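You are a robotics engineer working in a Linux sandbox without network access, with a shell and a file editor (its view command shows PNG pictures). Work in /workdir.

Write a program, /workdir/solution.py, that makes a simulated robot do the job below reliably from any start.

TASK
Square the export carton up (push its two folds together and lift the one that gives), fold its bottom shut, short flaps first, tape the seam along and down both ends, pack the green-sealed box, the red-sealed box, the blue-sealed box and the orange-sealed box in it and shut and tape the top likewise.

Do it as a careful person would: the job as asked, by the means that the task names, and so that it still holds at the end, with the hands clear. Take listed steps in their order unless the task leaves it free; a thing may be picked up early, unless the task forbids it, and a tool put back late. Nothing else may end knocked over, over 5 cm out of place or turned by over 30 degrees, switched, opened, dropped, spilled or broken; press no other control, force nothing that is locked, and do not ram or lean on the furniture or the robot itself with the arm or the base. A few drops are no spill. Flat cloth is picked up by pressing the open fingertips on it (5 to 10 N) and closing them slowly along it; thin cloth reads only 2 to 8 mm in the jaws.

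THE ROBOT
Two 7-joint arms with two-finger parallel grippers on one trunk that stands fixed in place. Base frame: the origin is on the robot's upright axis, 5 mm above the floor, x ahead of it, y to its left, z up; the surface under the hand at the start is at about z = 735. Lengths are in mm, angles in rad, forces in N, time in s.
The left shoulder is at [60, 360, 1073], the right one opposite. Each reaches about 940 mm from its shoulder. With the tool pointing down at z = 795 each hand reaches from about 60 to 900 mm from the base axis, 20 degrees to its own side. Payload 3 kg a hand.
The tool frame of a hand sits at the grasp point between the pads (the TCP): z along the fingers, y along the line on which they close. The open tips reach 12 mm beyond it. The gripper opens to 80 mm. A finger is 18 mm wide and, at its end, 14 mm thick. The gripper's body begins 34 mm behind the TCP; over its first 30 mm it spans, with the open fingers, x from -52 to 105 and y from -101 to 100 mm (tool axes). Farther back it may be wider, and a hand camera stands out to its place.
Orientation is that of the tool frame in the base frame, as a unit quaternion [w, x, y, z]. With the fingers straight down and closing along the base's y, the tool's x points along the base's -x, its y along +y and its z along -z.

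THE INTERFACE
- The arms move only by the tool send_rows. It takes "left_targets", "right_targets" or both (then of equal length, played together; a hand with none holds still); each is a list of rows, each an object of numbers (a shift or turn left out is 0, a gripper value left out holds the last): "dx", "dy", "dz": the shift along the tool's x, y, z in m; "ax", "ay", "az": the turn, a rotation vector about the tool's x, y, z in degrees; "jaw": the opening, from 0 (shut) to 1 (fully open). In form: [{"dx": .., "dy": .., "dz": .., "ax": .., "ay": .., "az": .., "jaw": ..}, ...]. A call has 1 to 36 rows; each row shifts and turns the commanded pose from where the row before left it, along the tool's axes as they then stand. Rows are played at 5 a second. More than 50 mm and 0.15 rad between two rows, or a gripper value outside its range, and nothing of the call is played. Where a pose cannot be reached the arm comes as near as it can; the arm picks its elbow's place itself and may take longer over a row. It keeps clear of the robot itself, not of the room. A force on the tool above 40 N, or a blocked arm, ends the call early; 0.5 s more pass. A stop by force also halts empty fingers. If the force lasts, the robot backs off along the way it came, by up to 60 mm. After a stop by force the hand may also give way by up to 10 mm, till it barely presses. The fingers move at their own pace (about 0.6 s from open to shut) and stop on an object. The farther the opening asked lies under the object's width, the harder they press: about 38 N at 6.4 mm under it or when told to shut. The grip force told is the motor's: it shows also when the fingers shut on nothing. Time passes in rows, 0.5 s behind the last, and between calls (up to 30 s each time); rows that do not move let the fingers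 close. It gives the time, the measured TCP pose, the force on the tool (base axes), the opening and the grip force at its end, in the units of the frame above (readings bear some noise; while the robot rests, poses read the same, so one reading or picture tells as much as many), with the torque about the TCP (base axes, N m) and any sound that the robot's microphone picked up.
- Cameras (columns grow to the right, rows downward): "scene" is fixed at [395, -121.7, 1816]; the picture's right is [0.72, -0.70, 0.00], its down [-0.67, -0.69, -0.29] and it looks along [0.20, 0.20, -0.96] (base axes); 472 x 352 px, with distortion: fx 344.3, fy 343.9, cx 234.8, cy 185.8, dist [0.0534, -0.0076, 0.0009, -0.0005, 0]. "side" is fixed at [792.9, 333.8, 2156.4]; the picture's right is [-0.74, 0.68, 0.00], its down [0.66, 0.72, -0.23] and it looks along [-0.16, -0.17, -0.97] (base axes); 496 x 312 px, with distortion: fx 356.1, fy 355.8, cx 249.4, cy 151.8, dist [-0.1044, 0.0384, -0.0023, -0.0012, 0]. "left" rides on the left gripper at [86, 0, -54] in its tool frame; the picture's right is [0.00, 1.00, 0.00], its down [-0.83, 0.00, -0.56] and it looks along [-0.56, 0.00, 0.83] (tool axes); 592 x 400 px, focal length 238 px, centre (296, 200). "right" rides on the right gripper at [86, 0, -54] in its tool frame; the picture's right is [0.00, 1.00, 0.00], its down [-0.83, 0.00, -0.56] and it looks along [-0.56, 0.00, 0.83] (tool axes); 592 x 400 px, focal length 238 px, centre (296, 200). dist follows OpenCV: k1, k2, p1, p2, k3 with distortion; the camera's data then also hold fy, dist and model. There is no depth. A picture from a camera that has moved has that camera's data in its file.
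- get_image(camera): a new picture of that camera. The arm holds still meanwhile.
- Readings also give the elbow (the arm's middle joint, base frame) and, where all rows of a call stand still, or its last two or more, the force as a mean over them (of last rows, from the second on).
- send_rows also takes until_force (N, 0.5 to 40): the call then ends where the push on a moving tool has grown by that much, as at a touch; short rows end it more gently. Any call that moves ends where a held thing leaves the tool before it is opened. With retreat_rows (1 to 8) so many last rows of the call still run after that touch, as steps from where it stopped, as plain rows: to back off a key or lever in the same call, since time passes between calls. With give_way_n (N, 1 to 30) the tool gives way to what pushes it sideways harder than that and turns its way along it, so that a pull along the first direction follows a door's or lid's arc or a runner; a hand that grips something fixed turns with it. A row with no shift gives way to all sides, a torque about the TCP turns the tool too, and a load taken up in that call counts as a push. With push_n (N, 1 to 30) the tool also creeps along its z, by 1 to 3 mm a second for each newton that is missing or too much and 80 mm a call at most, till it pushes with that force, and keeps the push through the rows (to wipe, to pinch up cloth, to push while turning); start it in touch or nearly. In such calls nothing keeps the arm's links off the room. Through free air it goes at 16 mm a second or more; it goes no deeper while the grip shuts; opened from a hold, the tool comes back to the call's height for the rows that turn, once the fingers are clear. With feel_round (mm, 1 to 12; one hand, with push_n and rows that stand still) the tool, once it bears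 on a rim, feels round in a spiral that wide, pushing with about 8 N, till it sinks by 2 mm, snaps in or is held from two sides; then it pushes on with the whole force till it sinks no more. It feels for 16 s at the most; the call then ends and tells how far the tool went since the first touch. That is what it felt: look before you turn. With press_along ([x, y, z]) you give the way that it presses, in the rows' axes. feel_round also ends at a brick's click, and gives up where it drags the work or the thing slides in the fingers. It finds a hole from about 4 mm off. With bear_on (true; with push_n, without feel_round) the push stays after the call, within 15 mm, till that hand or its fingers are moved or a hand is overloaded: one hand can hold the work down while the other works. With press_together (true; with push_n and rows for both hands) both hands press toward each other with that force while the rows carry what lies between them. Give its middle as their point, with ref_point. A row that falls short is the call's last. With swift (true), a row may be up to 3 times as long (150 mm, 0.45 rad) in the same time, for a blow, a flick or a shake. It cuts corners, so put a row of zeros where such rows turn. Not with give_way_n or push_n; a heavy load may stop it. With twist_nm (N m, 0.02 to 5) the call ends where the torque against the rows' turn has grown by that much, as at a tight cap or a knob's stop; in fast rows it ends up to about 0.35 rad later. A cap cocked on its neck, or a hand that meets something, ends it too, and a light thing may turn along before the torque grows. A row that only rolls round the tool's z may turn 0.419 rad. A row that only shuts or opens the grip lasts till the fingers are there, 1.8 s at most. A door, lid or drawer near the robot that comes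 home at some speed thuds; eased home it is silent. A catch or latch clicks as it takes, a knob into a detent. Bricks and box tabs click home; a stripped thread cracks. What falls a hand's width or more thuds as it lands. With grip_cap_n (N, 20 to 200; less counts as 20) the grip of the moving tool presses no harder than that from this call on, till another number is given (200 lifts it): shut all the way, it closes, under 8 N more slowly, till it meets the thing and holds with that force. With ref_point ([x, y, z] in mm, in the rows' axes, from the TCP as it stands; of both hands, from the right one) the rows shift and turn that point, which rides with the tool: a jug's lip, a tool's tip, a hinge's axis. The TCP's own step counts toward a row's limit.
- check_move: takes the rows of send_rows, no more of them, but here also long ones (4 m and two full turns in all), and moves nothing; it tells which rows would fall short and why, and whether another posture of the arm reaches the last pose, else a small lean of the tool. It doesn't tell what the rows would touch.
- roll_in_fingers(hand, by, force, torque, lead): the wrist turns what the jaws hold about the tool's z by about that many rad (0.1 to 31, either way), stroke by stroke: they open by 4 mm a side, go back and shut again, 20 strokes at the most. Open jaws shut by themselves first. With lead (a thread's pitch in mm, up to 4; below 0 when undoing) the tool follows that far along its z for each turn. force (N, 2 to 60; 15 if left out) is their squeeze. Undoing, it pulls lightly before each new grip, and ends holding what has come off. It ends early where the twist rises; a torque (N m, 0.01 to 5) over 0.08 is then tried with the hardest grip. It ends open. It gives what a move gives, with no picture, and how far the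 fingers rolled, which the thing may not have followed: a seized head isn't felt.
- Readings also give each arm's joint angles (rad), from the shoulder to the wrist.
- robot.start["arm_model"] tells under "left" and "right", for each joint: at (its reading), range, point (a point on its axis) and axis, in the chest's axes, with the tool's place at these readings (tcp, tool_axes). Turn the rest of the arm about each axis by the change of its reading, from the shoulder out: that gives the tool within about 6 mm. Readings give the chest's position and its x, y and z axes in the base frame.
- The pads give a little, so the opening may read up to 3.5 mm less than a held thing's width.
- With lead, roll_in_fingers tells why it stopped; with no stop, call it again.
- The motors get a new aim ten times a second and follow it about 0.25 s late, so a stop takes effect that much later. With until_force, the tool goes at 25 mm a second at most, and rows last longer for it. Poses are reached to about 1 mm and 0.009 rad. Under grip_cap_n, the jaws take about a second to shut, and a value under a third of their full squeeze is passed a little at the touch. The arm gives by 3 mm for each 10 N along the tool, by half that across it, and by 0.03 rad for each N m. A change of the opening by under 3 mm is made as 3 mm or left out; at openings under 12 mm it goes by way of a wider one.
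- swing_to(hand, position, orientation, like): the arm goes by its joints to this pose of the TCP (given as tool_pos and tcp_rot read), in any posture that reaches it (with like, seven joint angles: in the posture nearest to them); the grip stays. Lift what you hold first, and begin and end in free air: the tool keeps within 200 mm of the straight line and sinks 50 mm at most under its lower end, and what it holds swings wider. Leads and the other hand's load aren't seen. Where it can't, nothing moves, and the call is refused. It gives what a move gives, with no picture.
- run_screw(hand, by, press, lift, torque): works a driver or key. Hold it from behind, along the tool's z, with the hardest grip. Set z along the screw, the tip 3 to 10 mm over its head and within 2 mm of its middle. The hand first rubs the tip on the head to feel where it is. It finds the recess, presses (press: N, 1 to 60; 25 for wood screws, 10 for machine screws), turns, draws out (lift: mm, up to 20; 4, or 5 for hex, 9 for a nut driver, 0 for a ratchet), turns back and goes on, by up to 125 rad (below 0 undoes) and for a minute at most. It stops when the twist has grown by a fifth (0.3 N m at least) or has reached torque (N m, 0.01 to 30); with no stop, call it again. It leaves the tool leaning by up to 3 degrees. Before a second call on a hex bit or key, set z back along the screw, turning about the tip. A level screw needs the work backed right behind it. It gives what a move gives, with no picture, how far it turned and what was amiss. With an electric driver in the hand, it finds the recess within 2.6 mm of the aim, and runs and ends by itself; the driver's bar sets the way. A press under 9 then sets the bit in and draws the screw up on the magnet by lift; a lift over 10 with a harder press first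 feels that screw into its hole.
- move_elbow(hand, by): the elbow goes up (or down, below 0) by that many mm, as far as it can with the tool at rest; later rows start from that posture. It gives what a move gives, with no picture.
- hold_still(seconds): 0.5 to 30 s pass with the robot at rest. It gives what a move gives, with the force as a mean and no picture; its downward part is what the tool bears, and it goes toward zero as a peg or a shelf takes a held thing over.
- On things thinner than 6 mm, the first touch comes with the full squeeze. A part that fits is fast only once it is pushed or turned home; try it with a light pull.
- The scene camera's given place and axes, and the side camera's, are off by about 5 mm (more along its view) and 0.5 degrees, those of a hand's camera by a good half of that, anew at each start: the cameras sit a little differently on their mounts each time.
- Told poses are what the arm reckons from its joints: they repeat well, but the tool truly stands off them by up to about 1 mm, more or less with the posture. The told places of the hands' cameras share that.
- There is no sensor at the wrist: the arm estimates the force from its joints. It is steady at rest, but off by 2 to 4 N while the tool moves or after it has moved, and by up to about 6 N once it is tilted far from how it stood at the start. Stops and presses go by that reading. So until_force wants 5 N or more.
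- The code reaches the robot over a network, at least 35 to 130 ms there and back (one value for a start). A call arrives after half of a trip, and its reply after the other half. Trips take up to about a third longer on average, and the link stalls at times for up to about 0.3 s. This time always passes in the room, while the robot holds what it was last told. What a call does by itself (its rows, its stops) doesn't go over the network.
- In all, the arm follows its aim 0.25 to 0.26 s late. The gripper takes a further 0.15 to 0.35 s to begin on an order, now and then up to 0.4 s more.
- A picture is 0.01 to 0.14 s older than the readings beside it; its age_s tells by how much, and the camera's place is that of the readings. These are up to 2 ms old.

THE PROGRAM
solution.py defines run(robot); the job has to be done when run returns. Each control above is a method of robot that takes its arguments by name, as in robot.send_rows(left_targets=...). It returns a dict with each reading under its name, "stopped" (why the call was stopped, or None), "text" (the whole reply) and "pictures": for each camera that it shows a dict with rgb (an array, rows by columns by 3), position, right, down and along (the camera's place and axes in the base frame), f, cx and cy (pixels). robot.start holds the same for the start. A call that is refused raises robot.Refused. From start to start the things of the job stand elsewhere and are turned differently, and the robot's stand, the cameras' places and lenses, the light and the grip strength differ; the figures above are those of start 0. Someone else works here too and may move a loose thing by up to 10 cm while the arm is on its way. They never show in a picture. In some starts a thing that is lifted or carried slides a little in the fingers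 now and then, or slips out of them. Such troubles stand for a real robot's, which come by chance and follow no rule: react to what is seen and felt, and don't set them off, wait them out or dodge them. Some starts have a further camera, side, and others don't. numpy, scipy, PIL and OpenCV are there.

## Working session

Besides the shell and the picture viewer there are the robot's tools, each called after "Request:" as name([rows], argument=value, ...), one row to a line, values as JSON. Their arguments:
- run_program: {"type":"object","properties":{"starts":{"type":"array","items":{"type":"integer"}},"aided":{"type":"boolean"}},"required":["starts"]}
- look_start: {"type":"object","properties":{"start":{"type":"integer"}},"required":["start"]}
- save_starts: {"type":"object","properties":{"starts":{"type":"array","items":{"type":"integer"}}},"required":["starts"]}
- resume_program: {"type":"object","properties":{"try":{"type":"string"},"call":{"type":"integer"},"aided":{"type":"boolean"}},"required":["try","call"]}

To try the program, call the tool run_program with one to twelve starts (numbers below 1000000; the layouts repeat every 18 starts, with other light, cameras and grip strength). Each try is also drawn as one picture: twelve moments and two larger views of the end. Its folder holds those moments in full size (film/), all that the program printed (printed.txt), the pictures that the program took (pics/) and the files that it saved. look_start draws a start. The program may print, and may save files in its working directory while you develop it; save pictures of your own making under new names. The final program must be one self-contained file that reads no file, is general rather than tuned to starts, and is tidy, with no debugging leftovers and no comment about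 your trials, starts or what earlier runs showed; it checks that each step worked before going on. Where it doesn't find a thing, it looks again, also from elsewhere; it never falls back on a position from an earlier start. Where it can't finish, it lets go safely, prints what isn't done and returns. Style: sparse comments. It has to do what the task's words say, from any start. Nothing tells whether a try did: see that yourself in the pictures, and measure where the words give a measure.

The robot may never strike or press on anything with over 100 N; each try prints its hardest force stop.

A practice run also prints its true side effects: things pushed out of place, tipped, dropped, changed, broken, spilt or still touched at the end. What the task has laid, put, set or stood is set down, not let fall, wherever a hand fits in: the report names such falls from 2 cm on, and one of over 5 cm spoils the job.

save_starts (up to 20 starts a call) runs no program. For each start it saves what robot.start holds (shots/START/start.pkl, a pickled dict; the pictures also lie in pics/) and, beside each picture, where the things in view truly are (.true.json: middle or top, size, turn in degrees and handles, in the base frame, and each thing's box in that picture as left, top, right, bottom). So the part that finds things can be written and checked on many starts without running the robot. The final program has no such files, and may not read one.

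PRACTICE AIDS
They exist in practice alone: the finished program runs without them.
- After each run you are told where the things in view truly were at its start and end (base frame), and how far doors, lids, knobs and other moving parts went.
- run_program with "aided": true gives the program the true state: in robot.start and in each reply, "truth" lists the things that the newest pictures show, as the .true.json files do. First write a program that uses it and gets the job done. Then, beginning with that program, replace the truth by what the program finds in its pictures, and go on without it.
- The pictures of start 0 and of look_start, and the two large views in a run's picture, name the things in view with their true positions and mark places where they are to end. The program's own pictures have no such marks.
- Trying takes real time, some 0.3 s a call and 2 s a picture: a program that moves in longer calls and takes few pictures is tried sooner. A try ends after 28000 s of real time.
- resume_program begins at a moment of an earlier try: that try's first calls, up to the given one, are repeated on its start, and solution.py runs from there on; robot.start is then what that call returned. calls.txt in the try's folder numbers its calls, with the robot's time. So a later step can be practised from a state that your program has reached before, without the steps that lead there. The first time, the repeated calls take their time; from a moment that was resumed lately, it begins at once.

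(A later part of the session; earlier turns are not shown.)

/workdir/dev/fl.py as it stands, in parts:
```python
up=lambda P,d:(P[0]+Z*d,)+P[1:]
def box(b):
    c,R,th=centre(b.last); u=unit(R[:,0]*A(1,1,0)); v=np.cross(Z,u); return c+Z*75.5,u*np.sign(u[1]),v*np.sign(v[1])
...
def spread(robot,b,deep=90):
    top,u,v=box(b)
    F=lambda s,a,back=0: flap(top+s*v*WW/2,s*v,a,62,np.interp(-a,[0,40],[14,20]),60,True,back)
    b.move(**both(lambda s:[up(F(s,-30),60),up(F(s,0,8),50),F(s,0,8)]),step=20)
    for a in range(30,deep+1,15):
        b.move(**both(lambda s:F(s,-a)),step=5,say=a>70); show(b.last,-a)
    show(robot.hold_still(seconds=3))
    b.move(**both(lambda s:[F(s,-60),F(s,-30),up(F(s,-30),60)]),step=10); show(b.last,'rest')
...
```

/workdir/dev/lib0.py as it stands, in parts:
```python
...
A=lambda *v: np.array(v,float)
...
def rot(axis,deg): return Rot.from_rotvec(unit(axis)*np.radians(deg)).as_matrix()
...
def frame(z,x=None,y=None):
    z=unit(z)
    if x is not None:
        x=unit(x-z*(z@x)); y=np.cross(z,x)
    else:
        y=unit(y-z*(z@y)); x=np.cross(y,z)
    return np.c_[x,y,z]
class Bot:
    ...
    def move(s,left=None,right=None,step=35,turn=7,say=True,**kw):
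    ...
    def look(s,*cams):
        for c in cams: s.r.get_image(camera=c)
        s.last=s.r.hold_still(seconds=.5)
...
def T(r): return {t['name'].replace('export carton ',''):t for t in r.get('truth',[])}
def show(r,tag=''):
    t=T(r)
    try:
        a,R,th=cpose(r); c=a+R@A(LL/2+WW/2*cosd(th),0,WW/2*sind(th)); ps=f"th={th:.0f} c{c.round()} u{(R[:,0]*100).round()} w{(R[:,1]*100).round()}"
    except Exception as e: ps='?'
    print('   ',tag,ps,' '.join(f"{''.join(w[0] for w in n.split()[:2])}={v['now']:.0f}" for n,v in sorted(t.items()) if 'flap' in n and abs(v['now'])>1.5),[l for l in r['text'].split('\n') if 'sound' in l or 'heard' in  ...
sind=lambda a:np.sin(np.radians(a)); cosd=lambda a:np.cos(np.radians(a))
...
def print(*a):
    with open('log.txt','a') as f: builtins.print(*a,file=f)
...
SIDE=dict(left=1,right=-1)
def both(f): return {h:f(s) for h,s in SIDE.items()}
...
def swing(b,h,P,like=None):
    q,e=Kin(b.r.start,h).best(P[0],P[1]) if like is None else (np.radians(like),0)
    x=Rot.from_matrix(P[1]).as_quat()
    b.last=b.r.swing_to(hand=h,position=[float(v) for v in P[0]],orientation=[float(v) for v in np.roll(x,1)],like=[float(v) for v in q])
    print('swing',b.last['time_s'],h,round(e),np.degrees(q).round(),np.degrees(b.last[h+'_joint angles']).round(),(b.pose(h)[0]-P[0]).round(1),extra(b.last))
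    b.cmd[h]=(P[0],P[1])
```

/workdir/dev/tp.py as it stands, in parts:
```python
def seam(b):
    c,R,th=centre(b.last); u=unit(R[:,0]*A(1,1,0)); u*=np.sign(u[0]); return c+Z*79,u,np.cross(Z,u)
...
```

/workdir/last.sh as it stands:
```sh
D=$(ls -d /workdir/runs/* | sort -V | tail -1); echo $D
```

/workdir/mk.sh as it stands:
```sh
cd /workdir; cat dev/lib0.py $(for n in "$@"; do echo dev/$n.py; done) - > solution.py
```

Request:
resume_program(try="038_start5", call=146, aided=true)

```text
start 5: the program ran to its end; ended at 411 s after 18 calls; force stops 1, the hardest at 49 N; side effects: ship is still touched; ship back bottom is still touched; picture: runs/041_start5/film.png
truly, at the start (base frame, mm): green-sealed box middle [642.0, -141.0, 806.0], turned 147.0 degrees; export carton inside top [571.0, 281.0, 817.0], turned -101.0 degrees; red-sealed box middle [608.0, -188.0, 806.0], turned 147.0 degrees; blue-sealed box middle [578.0, -238.0, 806.0], turned 147.0 degrees; orange-sealed box middle [545.0, -285.0, 806.0], turned 147.0 degrees; export carton left wall middle [645.0, 298.0, 747.0], turned to 2.0 degrees (shut 90.0, open 0.0); export carton left bottom flap middle [537.0, 318.0, 747.0], turned to 0.0 degrees (shut 90.0, open 0.0); ribbed foam stand middle [594.0, -214.0, 756.0], turned 147.0 degrees; export carton front bottom flap middle [528.0, 289.0, 741.0], turned to 0.0 degrees (shut 90.0, open 0.0); export carton back wall middle [612.0, 121.0, 750.0], turned to 178.0 degrees (shut 90.0, open 0.0); export carton left top flap middle [753.0, 278.0, 747.0], turned to 0.0 degrees (shut 90.0, open 0.0); export carton back bottom flap middle [500.0, 142.0, 750.0], turned to 0.0 degrees (shut 90.0, open 0.0); export carton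 front top flap middle [752.0, 248.0, 741.0], turned to 0.0 degrees (shut 90.0, open 0.0); export carton right wall middle [607.0, 92.0, 743.0], turned to 2.0 degrees (shut 90.0, open 0.0); export carton right bottom flap middle [499.0, 112.0, 743.0], turned to -0.0 degrees (shut 90.0, open 0.0); export carton back top flap middle [724.0, 101.0, 750.0], turned to 0.0 degrees (shut 90.0, open 0.0)
truly, at the end (base frame, mm): export carton middle [514.0, 40.0, 899.0], turned 8.0 degrees; green-sealed box middle [642.0, -141.0, 806.0], turned 147.0 degrees; export carton inside top [502.0, 120.0, 964.0], turned 8.0 degrees; red-sealed box middle [608.0, -188.0, 806.0], turned 147.0 degrees; blue-sealed box middle [578.0, -238.0, 806.0], turned 147.0 degrees; orange-sealed box middle [545.0, -285.0, 806.0], turned 147.0 degrees; export carton back bottom flap middle [497.0, 159.0, 968.0], turned to 90.2 degrees (shut 90.0, open 0.0); export carton front bottom flap middle [508.0, 82.0, 972.0], turned to 90.3 degrees (shut 90.0, open 0.0); export carton back wall middle [492.0, 192.0, 890.0], turned to 90.2 degrees (shut 90.0, open 0.0); export carton right bottom flap middle [570.0, 130.0, 966.0], turned to 90.0 degrees (shut 90.0, open 0.0); export carton left bottom flap middle [434.0, 110.0, 966.0], turned to 90.0 degrees (shut 90.0, open 0.0); export carton left wall middle [397.0, 101.0, 895.0], turned to 89.8 degrees (shut 90.0, open 0.0); export carton front top flap middle [515.0, 33.0, 785.0], turned to -1.1 degrees (shut 90.0, open 0.0); export carton left top flap middle [399.0, 95.0, 785.0], turned to 1.3 degrees (shut 90.0, open 0.0); ribbed foam stand middle [594.0, -214.0, 756.0], turned 147.0 degrees; red tape gun middle [655.0, 532.0, 768.0], turned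 20.0 degrees
truly, parts that move: export carton left wall turns from 90 (shut) to 0 (open) degrees: 2 at the start, 2 to 89.8 on the way, 89.8 at the end; export carton left bottom flap turns from 90 (shut) to 0 (open) degrees: 0 at the start, 0 to 90 on the way, 90 at the end; export carton front bottom flap turns from 90 (shut) to 0 (open) degrees: 0 at the start, 0 to 90.3 on the way, 90.3 at the end; export carton back wall turns from 90 (shut) to 0 (open) degrees: 178 at the start, 90.2 to 178 on the way, 90.2 at the end; export carton left top flap turns from 90 (shut) to 0 (open) degrees: 0 at the start, 0 to 1.3 on the way, 1.3 at the end; export carton back bottom flap turns from 90 (shut) to 0 (open) degrees: 0 at the start, 0 to 90.3 on the way, 90.2 at the end; export carton front top flap turns from 90 (shut) to 0 (open) degrees: 0 at the start, -1.1 to 1.6 on the way, -1.1 at the end; export carton right wall turns from 90 (shut) to 0 (open) degrees: 2 at the start, 2 to 89.8 on the way, 89.8 at the end
```

```bash
cd /workdir; cat $(bash last.sh)/log.txt
```

```text
t 371.5 l e[0 1 0] F[0 1 0] w50.0 | r e[-1  1  0] F[0 0 1] w79.5 
swing 377.8 left 0 [ -5.  10.   1. 115.  45.  89.  45.] [ -7.  10.   3. 116.  45.  88.  45.] [ 0.2 -0.  -0.3] []
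swing 381.9 right 0 [ 42. -18.   2. 151. 107.  18.  60.] [ 42. -17.   2. 151. 107.  18.  60.] [ 0.2  0.4 -0.2] []
t 384.4 l e[ 0  0 -1] F[3 1 1] w79.9 | r e[ 0  0 -1] F[-2  2 -1] w79.5 
t 386.0 l e[3 4 1] F[ 8 13  1] w79.9 | r e[-1 -5 -1] F[-6 -9 -2] w79.5 
    sq th=90 c[488. 106. 890.] u[ 91. -42.   0.] w[   0.   -0. -100.] bb=90 fb=90 lb=90 rb=90 
       [ -2.  21.   7. 124.  51.  69.  35.] [ 40.  13.   4. 136. 139.  26.  24.]
t 388.6 l e[3 5 0] F[ 8 12 -1] w79.9 | r e[-1 -4 -1] F[-7 -8 -2] w79.5 
    (np.float64(-25.13364971564228), 0, 36) th=90 c[488. 106. 890.] u[ 91. -42.   0.] w[   0.    0. -100.] bb=90 fb=90 lb=90 rb=90 
       [ -2.  19.   6. 125.  51.  71.  37.] [ 39.  10.   4. 136. 137.  25.  27.]
t 391.2 l e[ 0 -1  0] F[ 5  2 -1] w79.9 | r e[ 1  0 -1] F[-2  1 -1] w79.5 
    (0, 0, 20) th=90 c[499. 114. 890.] u[99. 15. -0.] w[  -0.   -0. -100.] bb=90 fb=90 lb=90 rb=90 
       [ -6.  -6.   5. 144.  76.  76.  44.] [ 30.   2.  -0. 134.  97.  56.  46.]
t 393.8 l e[-1  0 -1] F[4 3 0] w79.9 | r e[0 0 0] F[-2  3  0] w79.5 
    (0, 0, 8) th=90 c[500. 114. 890.] u[99. 15.  0.] w[   0.    0. -100.] bb=90 fb=90 lb=90 rb=90 
       [ -3.   1.   8. 134.  88.  80.  45.] [ 22.   4.  -7. 131.  96.  74.  46.]
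t 396.4 l e[-1  0 -1] F[3 2 1] w79.9 | r e[ 0  0 -1] F[-2  1 -1] w79.5 
    (0, 0, 0) th=90 c[500. 114. 890.] u[99. 15.  0.] w[   0.    0. -100.] bb=90 fb=90 lb=90 rb=90 
       [ -3.   5.   7. 134.  92.  87.  41.] [ 21.   7.  -7. 132. 101.  81.  41.]
t 399.1 l e[-1  0 -1] F[3 1 0] w79.9 | r e[ 0  0 -1] F[-3  2 -1] w79.5 
    (0, -60, 0) th=90 c[500. 114. 890.] u[99. 15.  0.] w[   0.    0. -100.] bb=90 fb=90 lb=90 rb=90 
       [ -3.   5.   7. 134.  92.  87. -19.] [ 20.   7.  -6. 132. 101.  81. -19.]
t 401.7 l e[-1  0 -1] F[4 1 0] w79.9 | r e[ 0  0 -1] F[-2  3  0] w79.5 
    (0, -120, 0) th=90 c[500. 114. 890.] u[99. 15.  0.] w[   0.    0. -100.] bb=90 fb=90 lb=90 rb=90 
       [ -3.   5.   7. 134.  92.  87. -79.] [ 20.   7.  -6. 131. 101.  81. -79.]
t 404.3 l e[-1  0 -1] F[5 2 0] w79.9 | r e[ 0  0 -1] F[-2  1 -1] w79.5 
    (0, -180, 0) th=90 c[500. 114. 890.] u[99. 15.  0.] w[   0.    0. -100.] bb=90 fb=90 lb=90 rb=90 
       [  -3.    5.    7.  134.   92.   87. -139.] [  20.    7.   -6.  132.  101.   81. -139.]
t 406.9 l e[0 0 0] F[4 2 0] w79.9 | r e[ 0  0 -1] F[-3  1  0] w79.5 
    (0, -180, -8) th=90 c[500. 114. 890.] u[99. 15.  0.] w[   0.    0. -100.] bb=90 fb=90 lb=90 rb=90 
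       [  -2.    2.    7.  134.   88.   81. -135.] [  21.    4.   -5.  131.   96.   74. -135.]
t 409.5 l e[ 0  0 -1] F[4 2 0] w79.9 | r e[ 0  0 -1] F[-3  2  0] w79.5 
    (0, -180, -20) th=90 c[499. 114. 890.] u[99. 15. -0.] w[  -0.   -0. -100.] bb=90 fb=90 lb=90 rb=90 
       [  -5.    1.    4.  144.   78.   74. -143.] [  28.    9.    1.  134.  101.   57. -141.]
t 410.6 l e[-29  11 132] F[3 6 6] w79.9 | r e[ 36  -9 127] F[-4 -2 -1] w79.5 stopped in row 3 (left hand): the force on the tool passed its limit at 49 N (th
    HALT th=90 c[502. 116. 895.] u[99. 14. -0.] w[   1.   -6. -100.] bb=90 fb=90 lb=90 rb=90 
```

```bash
cd /workdir; grep -l "    turn(" runs/*/solution.py; grep -l "held" runs/*/log.txt runs/*/printed.txt | while read f; do echo $f; grep -B1 -A6 " held " $f | head -30; done
```

```text
runs/018_start5/solution.py
runs/019_start5/solution.py
runs/016_start5/log.txt
    120 th=34 c[481. 107. 912.] u[  0. -22.  98.] w[100.   0.  -0.]  
t 51.9 r e[ 2  3 86] F[-2 -1  5] w41.1 stopped in row 12 (right hand): the held thing left the tool; the commanded
    135 th=97 c[481. 104. 862.] u[  0. -61.  80.] w[100.   0.  -0.]  
t 54.0 r e[0 1 1] F[-1 -1  4] w29.2 
    125 th=125 c[481. 116. 829.] u[  0. -60.  80.] w[100.  -0.  -0.]  
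t 55.8 r e[0 0 0] F[0 1 3] w29.2 
    110 th=110 c[481. 140. 841.] u[  0. -37.  93.] w[100.  -0.  -0.]  
t 58.0 r e[ 0 -1  0] F[0 0 2] w29.2 
runs/018_start5/log.txt
t 102.0 l e[0 6 1] F[ 4 15 -1] w55.9 | r e[ 1 -5  0] F[ -5 -14   3] w55.5 
    held th=90 c[483. 188. 848.] u[ -0.   1. 100.] w[100.  -0.   0.]  
t 107.4 l e[ 0  1 -1] F[ 3  4 -1] w55.9 | r e[0 0 0] F[-2 -2  2] w55.5 
    turned th=60 c[474. 158. 853.] u[-5. 34. 94.] w[99. 14. -0.] bt=2 ft=2 
t 108.8 l e[ 0  1 -1] F[ 3  5 -1] w55.9 | r e[ 0 -1  0] F[-2 -2  1] w55.5 
    down th=60 c[473. 160. 852.] u[-5. 35. 93.] w[99. 14.  0.] bt=2 ft=2 
t 110.8 l e[ 0  0 -1] F[ 4  0 -1] w55.9 | r e[0 1 0] F[-3  2 -1] w55.5 
    free th=71 c[475. 159. 842.] u[-4. 33. 94.] w[99. 13. -0.]  
runs/019_start5/log.txt
t 102.0 l e[0 6 1] F[ 4 16 -1] w56.2 | r e[ 1 -5 -1] F[ -4 -15   4] w55.1 
    held th=89 c[483. 188. 848.] u[ -0.   1. 100.] w[100.  -1.   0.]  
t 103.0 l e[1 6 0] F[ 4 16  0] w56.2 | r e[ 1 -5 -3] F[ -2 -13  -2] w55.1 
    10 th=89 c[483. 188. 856.] u[ -0.   0. 100.] w[100.  -1.   0.]  
t 104.0 l e[-1  6  0] F[ 4 16 -1] w56.2 | r e[ 0 -5 -3] F[ -4 -13  -4] w55.1 
    30 th=89 c[482. 189. 877.] u[ -0.   0. 100.] w[100.  -0.   0.]  
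t 105.3 l e[0 6 1] F[ 3 15 -1] w56.2 | r e[ 1 -5 -2] F[ -2 -14  -3] w55.1 
    60 th=89 c[483. 189. 908.] u[ -0.   0. 100.] w[100.  -1.   0.]  
runs/021_start5/log.txt
    80 th=60 c[451. 181. 897.] u[-42.  -0.  91.] w[   1. -100.   -0.]  
t 53.6 r e[-2  2  0] F[-2  0  2] w30.0 stopped in row 7 (right hand): the held thing left the tool; the commanded pose 
    100 th=102 c[450. 181. 858.] u[-65.  -0.  76.] w[   1. -100.    0.]  
t 55.8 r e[0 0 1] F[-2  0  3] w29.6 
    120 th=121 c[451. 181. 834.] u[-71.  -1.  70.] w[   1. -100.    0.]  
t 57.6 r e[0 0 3] F[-2  1  8] w30.0 
    135 th=135 c[451. 180. 817.] u[-75.  -1.  67.] w[   1. -100.   -0.]  
     th=135 c[451. 180. 816.] u[-75.  -1.  67.] w[   1. -100.   -0.]  
```

View /workdir/runs/041_start5/film.png

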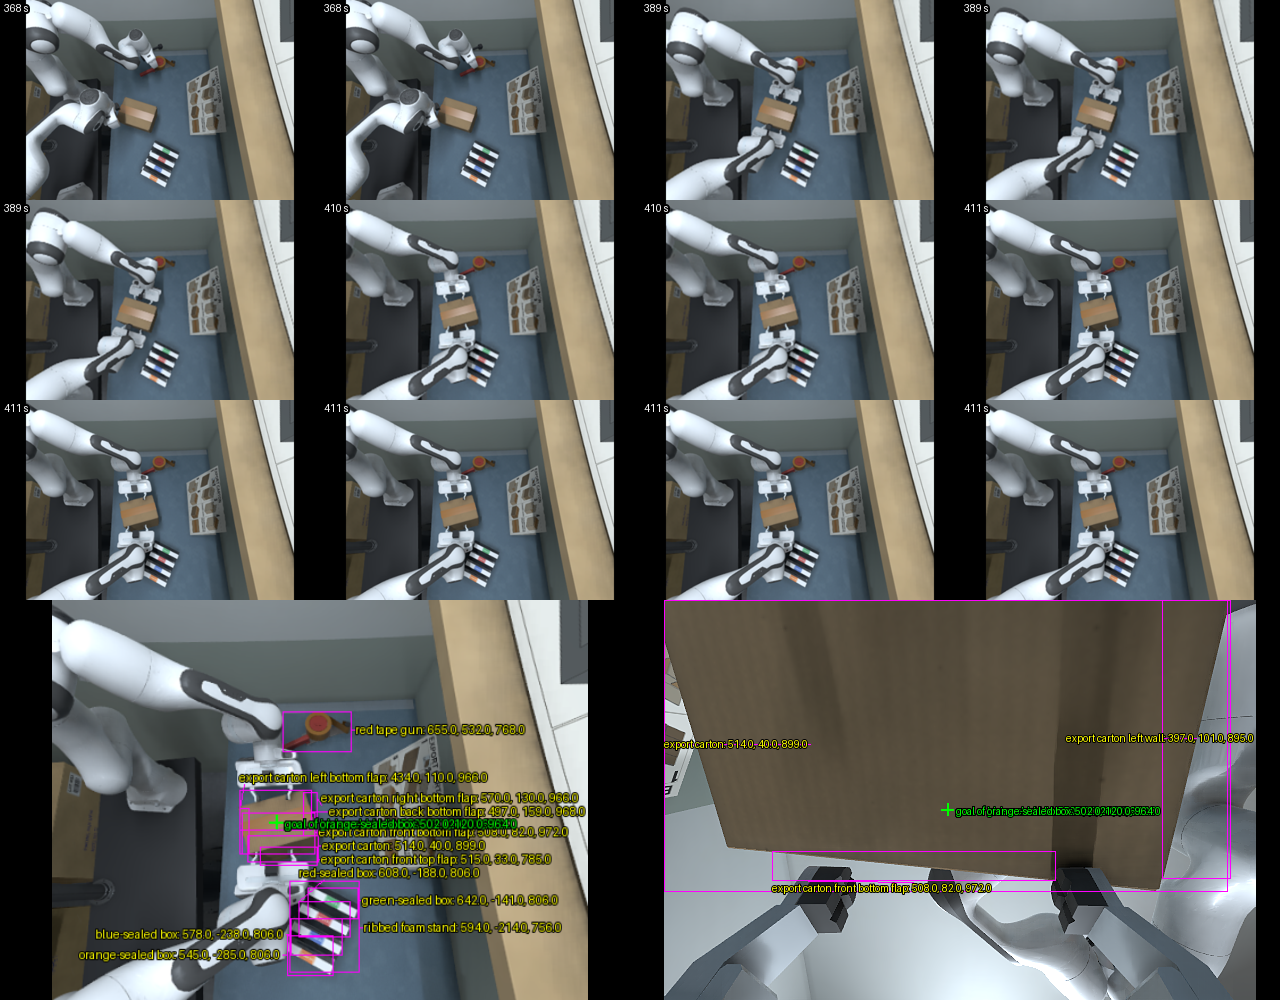

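```bash
cd /workdir; bash mk.sh fl tp ov <<'E'
def main(robot,b):
    top,s,v=seam(b); z0=739.3; yaw=np.degrees(np.arctan2(s[1],s[0]))
    b.move(left=(b.cmd['left'][0]+Z*150-Y*100,None),right=(top+Z*120-v*200,None))
    def P(k,g,phi,gap,jaw=80):
        R=frame(-k*v*cosd(phi)-Z*sind(phi),x=Z); x=9*np.sign(phi)
        return (g+k*v*(78.25+gap)+Z*x-R@A(x,0,12),R,jaw)
    g=A(top[0],top[1],z0+180)
    for h,k in SIDE.items(): swing(b,h,up(P(k,g,36,70),110))
    for phi,jaw in((45,80),(36,56),(27,56),(27,80),(18,80),(10,80)):
        b.move(**both(lambda k:P(k,g,phi,10,jaw)),step=20,say=0)
        b.move(**both(lambda k:P(k,g,phi,-4.5,jaw)),step=4); show(b.last,(phi,jaw))
        b.move(**both(lambda k:P(k,g+Z*12,phi,-4.5,jaw)),step=4); show(b.last,'up'); print('      ',b.last['left_torque'].__repr__(),b.last['right_torque'])
        show(robot.hold_still(seconds=3))
        b.move(**both(lambda k:[P(k,g,phi,-4.5,jaw),P(k,g,phi,10,jaw)]),step=4,say=0)
E
```

```text
(no output)
```

Request:
resume_program(try="038_start5", call=146, aided=true)

```text
start 5: the program ran to its end; ended at 438 s after 33 calls; force stops 0; side effects: none; picture: runs/042_start5/film.png
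truly, at the start (base frame, mm): green-sealed box middle [642.0, -141.0, 806.0], turned 147.0 degrees; export carton inside top [571.0, 281.0, 817.0], turned -101.0 degrees; red-sealed box middle [608.0, -188.0, 806.0], turned 147.0 degrees; blue-sealed box middle [578.0, -238.0, 806.0], turned 147.0 degrees; orange-sealed box middle [545.0, -285.0, 806.0], turned 147.0 degrees; export carton left wall middle [645.0, 298.0, 747.0], turned to 2.0 degrees (shut 90.0, open 0.0); export carton left bottom flap middle [537.0, 318.0, 747.0], turned to 0.0 degrees (shut 90.0, open 0.0); ribbed foam stand middle [594.0, -214.0, 756.0], turned 147.0 degrees; export carton front bottom flap middle [528.0, 289.0, 741.0], turned to 0.0 degrees (shut 90.0, open 0.0); export carton back wall middle [612.0, 121.0, 750.0], turned to 178.0 degrees (shut 90.0, open 0.0); export carton left top flap middle [753.0, 278.0, 747.0], turned to 0.0 degrees (shut 90.0, open 0.0); export carton back bottom flap middle [500.0, 142.0, 750.0], turned to 0.0 degrees (shut 90.0, open 0.0); export carton front top flap middle [752.0, 248.0, 741.0], turned to 0.0 degrees (shut 90.0, open 0.0); export carton right wall middle [607.0, 92.0, 743.0], turned to 2.0 degrees (shut 90.0, open 0.0); export carton right bottom flap middle [499.0, 112.0, 743.0], turned to -0.0 degrees (shut 90.0, open 0.0); export carton back top flap middle [724.0, 101.0, 750.0], turned to 0.0 degrees (shut 90.0, open 0.0)
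truly, at the end (base frame, mm): export carton middle [456.0, 36.0, 890.0], turned -25.0 degrees; green-sealed box middle [642.0, -141.0, 806.0], turned 147.0 degrees; export carton inside top [488.0, 105.0, 960.0], turned -25.0 degrees; red-sealed box middle [608.0, -188.0, 806.0], turned 147.0 degrees; blue-sealed box middle [578.0, -238.0, 806.0], turned 147.0 degrees; orange-sealed box middle [545.0, -285.0, 806.0], turned 147.0 degrees; export carton back wall middle [522.0, 175.0, 890.0], turned to 90.2 degrees (shut 90.0, open 0.0); export carton front bottom flap middle [472.0, 70.0, 966.0], turned to 90.2 degrees (shut 90.0, open 0.0); export carton back bottom flap middle [505.0, 140.0, 966.0], turned to 90.2 degrees (shut 90.0, open 0.0); export carton left bottom flap middle [427.0, 134.0, 962.0], turned to 89.9 degrees (shut 90.0, open 0.0); export carton right bottom flap middle [551.0, 76.0, 962.0], turned to 89.9 degrees (shut 90.0, open 0.0); export carton back top flap middle [521.0, 174.0, 777.0], turned to 1.1 degrees (shut 90.0, open 0.0); export carton front top flap middle [456.0, 37.0, 777.0], turned to 1.3 degrees (shut 90.0, open 0.0); export carton left wall middle [392.0, 151.0, 890.0], turned to 89.8 degrees (shut 90.0, open 0.0); export carton right wall middle [585.0, 60.0, 890.0], turned to 89.8 degrees (shut 90.0, open 0.0); export carton left top flap middle [393.0, 151.0, 781.0], turned to 1.3 degrees (shut 90.0, open 0.0)
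truly, parts that move: export carton left wall turns from 90 (shut) to 0 (open) degrees: 2 at the start, 2 to 89.8 on the way, 89.8 at the end; export carton left bottom flap turns from 90 (shut) to 0 (open) degrees: 0 at the start, 0 to 90 on the way, 89.9 at the end; export carton front bottom flap turns from 90 (shut) to 0 (open) degrees: 0 at the start, 0 to 90.3 on the way, 90.2 at the end; export carton back wall turns from 90 (shut) to 0 (open) degrees: 178 at the start, 90.2 to 178 on the way, 90.2 at the end; export carton left top flap turns from 90 (shut) to 0 (open) degrees: 0 at the start, 0 to 1.3 on the way, 1.3 at the end; export carton back bottom flap turns from 90 (shut) to 0 (open) degrees: 0 at the start, 0 to 90.3 on the way, 90.2 at the end; export carton front top flap turns from 90 (shut) to 0 (open) degrees: 0 at the start, 0 to 1.6 on the way, 1.3 at the end; export carton right wall turns from 90 (shut) to 0 (open) degrees: 2 at the start, 2 to 89.8 on the way, 89.8 at the end
```

```bash
cd /workdir; cat $(bash last.sh)/log.txt
```

```text
t 370.8 l e[1 0 0] F[0 1 0] w50.0 | r e[-1 -1  0] F[-1  2  1] w79.5 
swing 376.4 left 0 [ -5.  10.   1. 115.  45.  89.  45.] [ -7.  10.   3. 115.  44.  89.  45.] [ 0.3 -0.4  0. ] []
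swing 379.7 right 0 [ 42. -18.   2. 151. 107.  18.  60.] [ 42. -18.   2. 151. 107.  18.  60.] [-0.1 -0.5  0.1] []
t 383.1 l e[3 5 1] F[ 7 12  0] w79.9 | r e[-1 -4 -1] F[-6 -9 -1] w79.5 
    (45, 80) th=90 c[488. 106. 890.] u[ 91. -42.   0.] w[   0.   -0. -100.] bb=90 fb=90 lb=90 rb=90 
t 384.3 l e[3 4 1] F[ 7 13  0] w79.9 | r e[ 0 -4 -2] F[-7 -8 -1] w79.5 
    up th=90 c[488. 106. 890.] u[ 91. -42.   0.] w[   0.    0. -100.] bb=90 fb=90 lb=90 rb=90 
       [0.19, 0.18, -0.26] [-0.09, -0.32, -0.12]
     th=90 c[488. 106. 890.] u[ 91. -42.   0.] w[   0.    0. -100.] bb=90 fb=90 lb=90 rb=90 
t 392.8 l e[2 5 1] F[ 8 12  0] w55.9 | r e[-1 -4 -1] F[-6 -8 -1] w56.6 
    (36, 56) th=90 c[488. 106. 890.] u[ 91. -42.   0.] w[   0.    0. -100.] bb=90 fb=90 lb=90 rb=90 
t 394.0 l e[3 5 1] F[ 8 11  0] w55.9 | r e[-1 -4 -1] F[-6 -7 -2] w56.6 
    up th=90 c[488. 107. 890.] u[ 90. -43.  -0.] w[  -0.   -0. -100.] bb=90 fb=90 lb=90 rb=90 
       [0.2, 0.3, -0.64] [0.06, -0.21, -0.19]
     th=90 c[488. 107. 890.] u[ 90. -43.  -0.] w[  -0.    0. -100.] bb=90 fb=90 lb=90 rb=90 
t 402.8 l e[3 5 1] F[ 8 12  0] w55.9 | r e[-2 -3 -1] F[-6 -9 -2] w56.6 
    (27, 56) th=90 c[488. 107. 890.] u[ 90. -43.  -0.] w[  -0.   -0. -100.] bb=90 fb=90 lb=90 rb=90 
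t 404.0 l e[3 5 1] F[ 8 12  1] w55.9 | r e[-2 -4 -1] F[-5 -8 -2] w56.6 
    up th=90 c[488. 106. 890.] u[ 90. -43.  -0.] w[  -0.    0. -100.] bb=90 fb=90 lb=90 rb=90 
       [0.16, 0.12, -0.6] [0.28, -0.42, 0.03]
     th=90 c[488. 106. 890.] u[ 90. -43.  -0.] w[  -0.    0. -100.] bb=90 fb=90 lb=90 rb=90 
t 413.0 l e[2 5 1] F[ 8 11  0] w79.9 | r e[-1 -4 -1] F[-6 -8 -1] w79.9 
    (27, 80) th=90 c[489. 105. 890.] u[ 91. -42.   0.] w[   0.   -0. -100.] bb=90 fb=90 lb=90 rb=90 
t 414.2 l e[3 5 0] F[ 9 11 -1] w79.9 | r e[-1 -4 -1] F[-7 -7 -1] w79.9 
    up th=90 c[489. 106. 890.] u[ 90. -43.   0.] w[   0.   -0. -100.] bb=90 fb=90 lb=90 rb=90 
       [0.22, 0.35, -0.55] [0.24, -0.41, -0.07]
     th=90 c[489. 106. 890.] u[ 90. -43.   0.] w[   0.   -0. -100.] bb=90 fb=90 lb=90 rb=90 
t 422.3 l e[2 5 0] F[ 8 12  0] w79.9 | r e[-2 -4 -1] F[-7 -7 -1] w79.9 
    (18, 80) th=90 c[488. 106. 890.] u[ 90. -43.  -0.] w[  -0.   -0. -100.] bb=90 fb=90 lb=90 rb=90 
t 423.5 l e[2 5 0] F[ 6 11  1] w79.9 | r e[-2 -4 -2] F[-8 -8 -3] w79.9 
    up th=90 c[488. 106. 890.] u[ 91. -42.  -0.] w[  -0.    0. -100.] bb=90 fb=90 lb=90 rb=90 
       [0.32, 0.1, -0.48] [0.4, -0.39, -0.32]
     th=90 c[488. 106. 890.] u[ 91. -42.  -0.] w[  -0.   -0. -100.] bb=90 fb=90 lb=90 rb=90 
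t 431.5 l e[3 5 0] F[ 9 12  0] w79.9 | r e[-2 -4  0] F[-7 -8  0] w79.9 
    (10, 80) th=90 c[489. 106. 890.] u[ 91. -42.  -0.] w[  -0.    0. -100.] bb=90 fb=90 lb=90 rb=90 
t 432.7 l e[3 5 0] F[ 8 12 -1] w79.9 | r e[-2 -4 -1] F[-7 -7 -3] w79.9 
    up th=90 c[489. 106. 901.] u[ 90. -43.  -0.] w[   0.    1. -100.] bb=90 fb=90 lb=90 rb=90 
       [0.12, 0.22, -0.56] [0.38, -0.39, -0.33]
     th=90 c[489. 106. 902.] u[ 91. -42.  -0.] w[  -0.    1. -100.] bb=90 fb=90 lb=90 rb=90 
```

```bash
cd /workdir; cat > dev/ov.py <<'E'
def flip(robot,b,z0,c0,yaw0,h0=128,sq=4.5):
    v=rot(Z,yaw0)@Y
    def P(k,g,psi,gap):
        if k<0:
            R=frame(v-Z,x=-Z); return (g-v*(78.25+gap)-R@A(-9,0,12),R,0)
        e=rot(v,psi)@-Z; phi=-6*cosd(psi); R=frame(-v*cosd(phi)-e*sind(phi),x=e)
        return (g+v*(78.25+gap+abs(9*sind(phi)))-R@A(0,0,12),R,60)
    g0=A(c0[0],c0[1],z0+h0); g1=A(c0[0],c0[1],z0+229-h0); air=A(c0[0]+30,c0[1],z0+300)
    def Q(tag):
        show(b.last,tag); print('      ',*[np.degrees(b.last[h+'_joint angles']).round() for h in SIDE])
    mix=lambda a,b,n:[[x+(y-x)*i/n for x,y in zip(a,b)] for i in range(1,n+1)]
    for h,k in SIDE.items(): swing(b,h,up(P(k,g0,0,50),150))
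    b.move(**both(lambda k:[up(P(k,g0,0,30),60),P(k,g0,0,15)]),step=20)
    b.move(**both(lambda k:P(k,g0,0,-sq)),step=4); Q('sq')
    keys=[(g0,0),(g0+Z*20,0),(g0+Z*140,0),(air,0),(air,60),(air,120),(air,180),(g1+Z*140,180),(g1+Z*10,180),(g1-Z,180)]
    for a,c in zip(keys,keys[1:]):
        b.move(**both(lambda k:[P(k,*m,-sq) for m in mix(a,c,10)])); Q(c[1:])
    b.move(**both(lambda k:P(k,g1,180,15)),step=4); Q('free')
    b.move(**both(lambda k:[up(P(k,g1,180,40),60),up(P(k,g1,180,50),200)]),step=20); Q('up')
E
bash mk.sh fl tp ov <<'E'
def main(robot,b):
    top,s,v=seam(b); z0=739.3; yaw=np.degrees(np.arctan2(s[1],s[0]))
    b.move(left=(b.cmd['left'][0]+Z*150-Y*100,None),right=(top+Z*120-v*200,None))
    flip(robot,b,z0,top,yaw)
    b.look('left','right'); show(b.last)
E
```

```text
(no output)
```

Request:
resume_program(try="038_start5", call=146, aided=true)

```text
start 5: the program ran to its end; ended at 413 s after 19 calls; force stops 0; side effects: none; picture: runs/043_start5/film.png
truly, at the start (base frame, mm): green-sealed box middle [642.0, -141.0, 806.0], turned 147.0 degrees; export carton inside top [571.0, 281.0, 817.0], turned -101.0 degrees; red-sealed box middle [608.0, -188.0, 806.0], turned 147.0 degrees; blue-sealed box middle [578.0, -238.0, 806.0], turned 147.0 degrees; orange-sealed box middle [545.0, -285.0, 806.0], turned 147.0 degrees; export carton left wall middle [645.0, 298.0, 747.0], turned to 2.0 degrees (shut 90.0, open 0.0); export carton left bottom flap middle [537.0, 318.0, 747.0], turned to 0.0 degrees (shut 90.0, open 0.0); ribbed foam stand middle [594.0, -214.0, 756.0], turned 147.0 degrees; export carton front bottom flap middle [528.0, 289.0, 741.0], turned to 0.0 degrees (shut 90.0, open 0.0); export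 carton back wall middle [612.0, 121.0, 750.0], turned to 178.0 degrees (shut 90.0, open 0.0); export carton left top flap middle [753.0, 278.0, 747.0], turned to 0.0 degrees (shut 90.0, open 0.0); export carton back bottom flap middle [500.0, 142.0, 750.0], turned to 0.0 degrees (shut 90.0, open 0.0); export carton front top flap middle [752.0, 248.0, 741.0], turned to 0.0 degrees (shut 90.0, open 0.0); export carton right wall middle [607.0, 92.0, 743.0], turned to 2.0 degrees (shut 90.0, open 0.0); export carton right bottom flap middle [499.0, 112.0, 743.0], turned to -0.0 degrees (shut 90.0, open 0.0); export carton back top flap middle [724.0, 101.0, 750.0], turned to 0.0 degrees (shut 90.0, open 0.0)
truly, at the end (base frame, mm): export carton middle [457.0, 36.0, 816.0], turned 155.0 degrees; green-sealed box middle [642.0, -141.0, 806.0], turned 147.0 degrees; export carton inside top [489.0, 105.0, 747.0], turned 155.0 degrees; red-sealed box middle [608.0, -188.0, 806.0], turned 147.0 degrees; blue-sealed box middle [578.0, -238.0, 806.0], turned 147.0 degrees; orange-sealed box middle [545.0, -285.0, 806.0], turned 147.0 degrees; export carton back top flap middle [521.0, 175.0, 930.0], turned to 0.9 degrees (shut 90.0, open 0.0); export carton front top flap middle [457.0, 36.0, 930.0], turned to 0.1 degrees (shut 90.0, open 0.0); export carton right top flap middle [392.0, 151.0, 926.0], turned to 0.0 degrees (shut 90.0, open 0.0); export carton left top flap middle [585.0, 61.0, 926.0], turned to 1.3 degrees (shut 90.0, open 0.0); export carton back wall middle [521.0, 175.0, 816.0], turned to 90.2 degrees (shut 90.0, open 0.0); export carton right wall middle [392.0, 151.0, 816.0], turned to 89.8 degrees (shut 90.0, open 0.0); export carton left wall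 middle [586.0, 61.0, 816.0], turned to 89.8 degrees (shut 90.0, open 0.0); export carton back bottom flap middle [505.0, 141.0, 741.0], turned to 90.2 degrees (shut 90.0, open 0.0); export carton front bottom flap middle [473.0, 71.0, 741.0], turned to 90.2 degrees (shut 90.0, open 0.0); export carton right bottom flap middle [427.0, 135.0, 745.0], turned to 89.9 degrees (shut 90.0, open 0.0)
truly, parts that move: export carton left wall turns from 90 (shut) to 0 (open) degrees: 2 at the start, 2 to 89.8 on the way, 89.8 at the end; export carton left bottom flap turns from 90 (shut) to 0 (open) degrees: 0 at the start, 0 to 90 on the way, 89.9 at the end; export carton front bottom flap turns from 90 (shut) to 0 (open) degrees: 0 at the start, 0 to 90.3 on the way, 90.2 at the end; export carton back wall turns from 90 (shut) to 0 (open) degrees: 178 at the start, 90.2 to 178 on the way, 90.2 at the end; export carton left top flap turns from 90 (shut) to 0 (open) degrees: 0 at the start, 0 to 1.3 on the way, 1.3 at the end; export carton back bottom flap turns from 90 (shut) to 0 (open) degrees: 0 at the start, 0 to 90.3 on the way, 90.2 at the end; export carton front top flap turns from 90 (shut) to 0 (open) degrees: 0 at the start, 0 to 1.6 on the way, 0.1 at the end; export carton right wall turns from 90 (shut) to 0 (open) degrees: 2 at the start, 2 to 89.8 on the way, 89.8 at the end
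```

```bash
cd /workdir; cat $(bash last.sh)/log.txt
```

```text
t 371.5 l e[0 1 0] F[0 1 0] w50.0 | r e[-1  1  0] F[0 0 1] w79.5 
swing 374.6 left 0 [ -11.   24.    3.  112.   60.  107. -142.] [ -11.   24.    3.  112.   60.  107. -142.] [ 0.2  0.  -0.3] []
swing 379.1 right 0 [  50.  -12.   -3.  148.   89.   12. -102.] [  50.  -12.   -2.  148.   89.   12. -101.] [ 0.5  0.2 -0.1] []
t 381.5 l e[ 0 -1  0] F[4 2 0] w59.9 | r e[0 0 0] F[-1  2  0] w29.6 
t 383.1 l e[2 5 0] F[ 7 12  0] w59.9 | r e[-1 -4 -2] F[-6 -8 -1] w0.0 
    sq th=90 c[488. 106. 890.] u[ 91. -42.  -0.] w[  -0.    0. -100.] bb=90 fb=90 lb=90 rb=90 
       [  -8.   39.    5.  113.   61.   95. -154.] [  50.   17.   -3.  132.  131.   18. -145.]
t 385.7 l e[ 2  5 -1] F[ 8 12 -2] w59.9 | r e[-1 -4 -3] F[-6 -9 -4] w0.0 
    (0,) th=90 c[487. 105. 902.] u[ 91. -42.  -0.] w[   4.    9. -100.] bb=90 fb=90 lb=90 rb=90 
       [  -7.   36.    4.  114.   61.   96. -153.] [  49.   14.   -3.  133.  128.   16. -141.]
t 388.3 l e[ 3  6 -1] F[ 9 12 -1] w59.9 | r e[ 0 -4 -2] F[-7 -9 -3] w0.0 
    (0,) th=90 c[ 488.  106. 1022.] u[ 91. -42.  -0.] w[   4.    9. -100.] bb=90 fb=90 lb=90 rb=90 
       [  -8.   21.    5.  118.   63.  102. -143.] [  48.   -2.    1.  139.   92.   11. -103.]
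t 390.9 l e[ 2  6 -1] F[ 8 12  0] w59.9 | r e[-1 -3 -1] F[-8 -9 -3] w0.0 
    (0,) th=90 c[ 518.  106. 1054.] u[ 91. -42.  -0.] w[   4.    9. -100.] bb=90 fb=90 lb=90 rb=90 
       [  -9.   22.    6.  112.   64.  104. -139.] [ 46.  -3.   0. 137.  77.  13. -90.]
t 393.5 l e[ 3  6 -2] F[10 13 -2] w59.9 | r e[ 0 -3  0] F[ -6 -10  -2] w0.0 
    (60,) th=90 c[ 534.   99. 1048.] u[ 45. -20. -87.] w[-77.  40. -49.] bb=90 fb=90 lb=90 rb=90 
       [ -7.  25.   3. 109.  65. 109. -79.] [ 46.  -3.   0. 137.  77.  13. -90.]
t 396.1 l e[ 2  6 -1] F[ 7 13  0] w59.9 | r e[ 0 -3  0] F[ -6 -10  -1] w0.0 
    (120,) th=90 c[ 540.   98. 1025.] u[-46.  22. -86.] w[-80.  32.  51.] bb=90 fb=90 lb=90 rb=90 
       [ -3.  23.  -2. 114.  69. 107. -20.] [ 46.  -3.   0. 137.  77.  14. -90.]
t 398.8 l e[ 2  6 -1] F[ 8 12  0] w59.9 | r e[-1 -3  0] F[-5 -9 -2] w0.0 
    (180,) th=90 c[ 520.  110. 1007.] u[-91.  42.   1.] w[ -3.  -9. 100.] bb=90 fb=90 lb=90 rb=90 
       [  0.  22.  -4. 112.  66. 107.  41.] [ 46.  -3.   0. 137.  77.  13. -90.]
t 401.4 l e[ 3  5 -1] F[ 9 12  1] w59.9 | r e[-1 -4 -1] F[-5 -9 -2] w0.0 
    (180,) th=90 c[491. 109. 948.] u[-91.  42.   1.] w[ -4.  -9. 100.] bb=90 fb=90 lb=90 rb=90 
       [  0.  24.  -4. 117.  65. 103.  33.] [  47.    1.    2.  137.  102.   11. -114.]
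t 404.0 l e[3 5 0] F[ 8 12  3] w59.9 | r e[-1 -4 -1] F[-4 -8 -1] w0.0 
    (180,) th=90 c[490. 107. 821.] u[-91.  42.   0.] w[ -2.  -6. 100.] bb=90 fb=90 lb=90 rb=90 
       [  1.  41.  -4. 112.  64.  99.  23.] [  48.   19.   -3.  131.  134.   19. -148.]
t 406.6 l e[3 5 1] F[ 7 13  4] w59.9 | r e[-1 -4 -1] F[-5 -9  0] w0.0 
    (180,) th=90 c[489. 106. 816.] u[-91.  42.  -0.] w[ -0.   0. 100.] bb=90 fb=90 lb=90 rb=90 
       [  1.  43.  -4. 111.  64.  98.  23.] [  49.   21.   -3.  131.  135.   20. -150.]
t 408.4 l e[0 0 0] F[3 1 0] w59.9 | r e[1 1 0] F[-1  2  1] w0.0 
    free th=90 c[489. 106. 816.] u[-91.  42.  -0.] w[ -0.   0. 100.] bb=90 fb=90 lb=90 rb=90 
       [  0.  43.  -4. 109.  63. 100.  23.] [  48.   19.   -4.  134.  136.   22. -151.]
t 411.4 l e[0 0 0] F[ 4  3 -1] w59.9 | r e[ 0  1 -1] F[-2  2 -2] w0.0 
    up th=90 c[489. 106. 816.] u[-91.  42.  -0.] w[ -0.   0. 100.] bb=90 fb=90 lb=90 rb=90 
       [ -3.  22.  -6. 112.  62. 110.  39.] [ 46. -15.   1. 149.  80.  13. -92.]
     th=90 c[489. 106. 816.] u[-91.  42.  -0.] w[ -0.   0. 100.] bb=90 fb=90 lb=90 rb=90 
```

```bash
cd /workdir; tail -3 runs/043_start5/calls.txt; cat > dev/pk.py <<'E'
def pack(robot,b,z0):
    t0=T(b.last)
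    for n,(vin,vpush,vend,drop) in zip(('green','red','blue','orange'),((28,28,28,-1),(-18,28,10,-1),(-30,1,0,14),(-42,-30,-32,14))):
        top,u,v=box(b); c=top*A(1,1,0)+Z*z0
        t=t0[n+'-sealed box']; e=rot(Z,t['yaw'])@X; e*=-np.sign(e[0]); p=np.array(t['centre'])+Z*63-e*10
        R=frame(-Z,x=e); u=u*-np.sign(u[0]); R1=frame(-Z,x=u)
        b.move(right=[(p+Z*150,R,46),(p+Z*25,R)]); b.move(right=(p,R),step=8); b.move(right=[(p,R,0)],grip_cap_n=25)
        f0=robot.hold_still(seconds=1)['right_force']
        b.move(right=(p+Z*45,R),step=8); print(f0,robot.hold_still(seconds=1)['right_force'],T(b.last).get(n+'-sealed box'))
        P=lambda y,z:(c-u*14+v*y+Z*(133+z),R1)
        b.move(right=[(A(p[0],p[1],z0+380),R),P(vin,247),P(vin,160)],step=25); robot.get_image(camera='right')
        b.move(right=[P(vin,40)],step=10); show(b.last)
        b.move(right=[P(vin if abs(vin)<35 else vend,max(drop,3))],step=5); show(b.last)
        b.move(right=[P(vpush,max(drop,3))],step=5); b.move(right=[P(vend,max(drop,3)),P(vend,drop)],step=5); show(b.last)
        b.move(right=[P(vend,drop)+(29,)]*3); b.move(right=P(vend,120),step=15); b.look('right'); show(b.last)
        for k,t in T(b.last).items():
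            if 'sealed' in k: print('      ',k,(np.array(t['centre'])-c)@np.c_[u,v,Z],t['yaw'])
E
bash mk.sh fl tp pk <<'E'
def main(robot,b):
    z0=739.3
    top,u,v=box(b)
    for h,k in SIDE.items(): swing(b,h,(top+Z*160+k*v*140,frame(-k*v*.3-Z,x=k*v)))
    spread(robot,b)
    b.move(left=[(top+Z*160+v*140,None),(A(500,450,1100),None)],right=[(top+Z*160-v*140,None)])
    b.look('side','scene')
    pack(robot,b,z0)
E
```

```text
163 411.5 s get_image
164 411.6 s get_image
165 412.7 s hold_still
```

Request:
resume_program(try="043_start5", call=165, aided=true)

```text
start 5: the program ran to its end; ended at 565 s after 78 calls; force stops 0; side effects: none; picture: runs/044_start5/film.png
truly, at the start (base frame, mm): green-sealed box middle [642.0, -141.0, 806.0], turned 147.0 degrees; export carton inside top [571.0, 281.0, 817.0], turned -101.0 degrees; red-sealed box middle [608.0, -188.0, 806.0], turned 147.0 degrees; blue-sealed box middle [578.0, -238.0, 806.0], turned 147.0 degrees; orange-sealed box middle [545.0, -285.0, 806.0], turned 147.0 degrees; export carton left wall middle [645.0, 298.0, 747.0], turned to 2.0 degrees (shut 90.0, open 0.0); export carton left bottom flap middle [537.0, 318.0, 747.0], turned to 0.0 degrees (shut 90.0, open 0.0); ribbed foam stand middle [594.0, -214.0, 756.0], turned 147.0 degrees; export carton front bottom flap middle [528.0, 289.0, 741.0], turned to 0.0 degrees (shut 90.0, open 0.0); export carton back wall middle [612.0, 121.0, 750.0], turned to 178.0 degrees (shut 90.0, open 0.0); export carton left top flap middle [753.0, 278.0, 747.0], turned to 0.0 degrees (shut 90.0, open 0.0); export carton back bottom flap middle [500.0, 142.0, 750.0], turned to 0.0 degrees (shut 90.0, open 0.0); export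 carton front top flap middle [752.0, 248.0, 741.0], turned to 0.0 degrees (shut 90.0, open 0.0); export carton right wall middle [607.0, 92.0, 743.0], turned to 2.0 degrees (shut 90.0, open 0.0); export carton right bottom flap middle [499.0, 112.0, 743.0], turned to -0.0 degrees (shut 90.0, open 0.0); export carton back top flap middle [724.0, 101.0, 750.0], turned to 0.0 degrees (shut 90.0, open 0.0)
truly, at the end (base frame, mm): export carton middle [460.0, 41.0, 816.0], turned 155.0 degrees; green-sealed box middle [517.0, 156.0, 810.0], turned 155.0 degrees; red-sealed box middle [507.0, 133.0, 810.0], turned 155.0 degrees; blue-sealed box middle [496.0, 110.0, 810.0], turned 155.0 degrees; orange-sealed box middle [482.0, 81.0, 810.0], turned 155.0 degrees; export carton front top flap middle [447.0, 14.0, 916.0], turned to -50.5 degrees (shut 90.0, open 0.0); export carton left top flap middle [588.0, 67.0, 926.0], turned to 1.3 degrees (shut 90.0, open 0.0); export carton right top flap middle [395.0, 156.0, 926.0], turned to 0.0 degrees (shut 90.0, open 0.0); export carton back top flap middle [536.0, 208.0, 916.0], turned to -50.7 degrees (shut 90.0, open 0.0); export carton left wall middle [589.0, 66.0, 816.0], turned to 89.8 degrees (shut 90.0, open 0.0); export carton back wall middle [524.0, 181.0, 816.0], turned to 90.2 degrees (shut 90.0, open 0.0); export carton right wall middle [395.0, 156.0, 816.0], turned to 89.8 degrees (shut 90.0, open 0.0); export carton front bottom flap middle [476.0, 76.0, 741.0], turned to 90.1 degrees (shut 90.0, open 0.0); export carton left bottom flap middle [554.0, 82.0, 745.0], turned to 89.8 degrees (shut 90.0, open 0.0); export carton right bottom flap middle [429.0, 140.0, 745.0], turned to 89.8 degrees (shut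 90.0, open 0.0); ribbed foam stand middle [594.0, -214.0, 756.0], turned 147.0 degrees
truly, parts that move: export carton left wall turns from 90 (shut) to 0 (open) degrees: 2 at the start, 2 to 89.8 on the way, 89.8 at the end; export carton left bottom flap turns from 90 (shut) to 0 (open) degrees: 0 at the start, 0 to 90 on the way, 89.8 at the end; export carton front bottom flap turns from 90 (shut) to 0 (open) degrees: 0 at the start, 0 to 90.3 on the way, 90.1 at the end; export carton back wall turns from 90 (shut) to 0 (open) degrees: 178 at the start, 90.2 to 178 on the way, 90.2 at the end; export carton left top flap turns from 90 (shut) to 0 (open) degrees: 0 at the start, 0 to 1.3 on the way, 1.3 at the end; export carton back bottom flap turns from 90 (shut) to 0 (open) degrees: 0 at the start, 0 to 90.3 on the way, 90.1 at the end; export carton front top flap turns from 90 (shut) to 0 (open) degrees: 0 at the start, -90.2 to 1.6 on the way, -50.5 at the end; export carton right wall turns from 90 (shut) to 0 (open) degrees: 2 at the start, 2 to 89.8 on the way, 89.8 at the end
```

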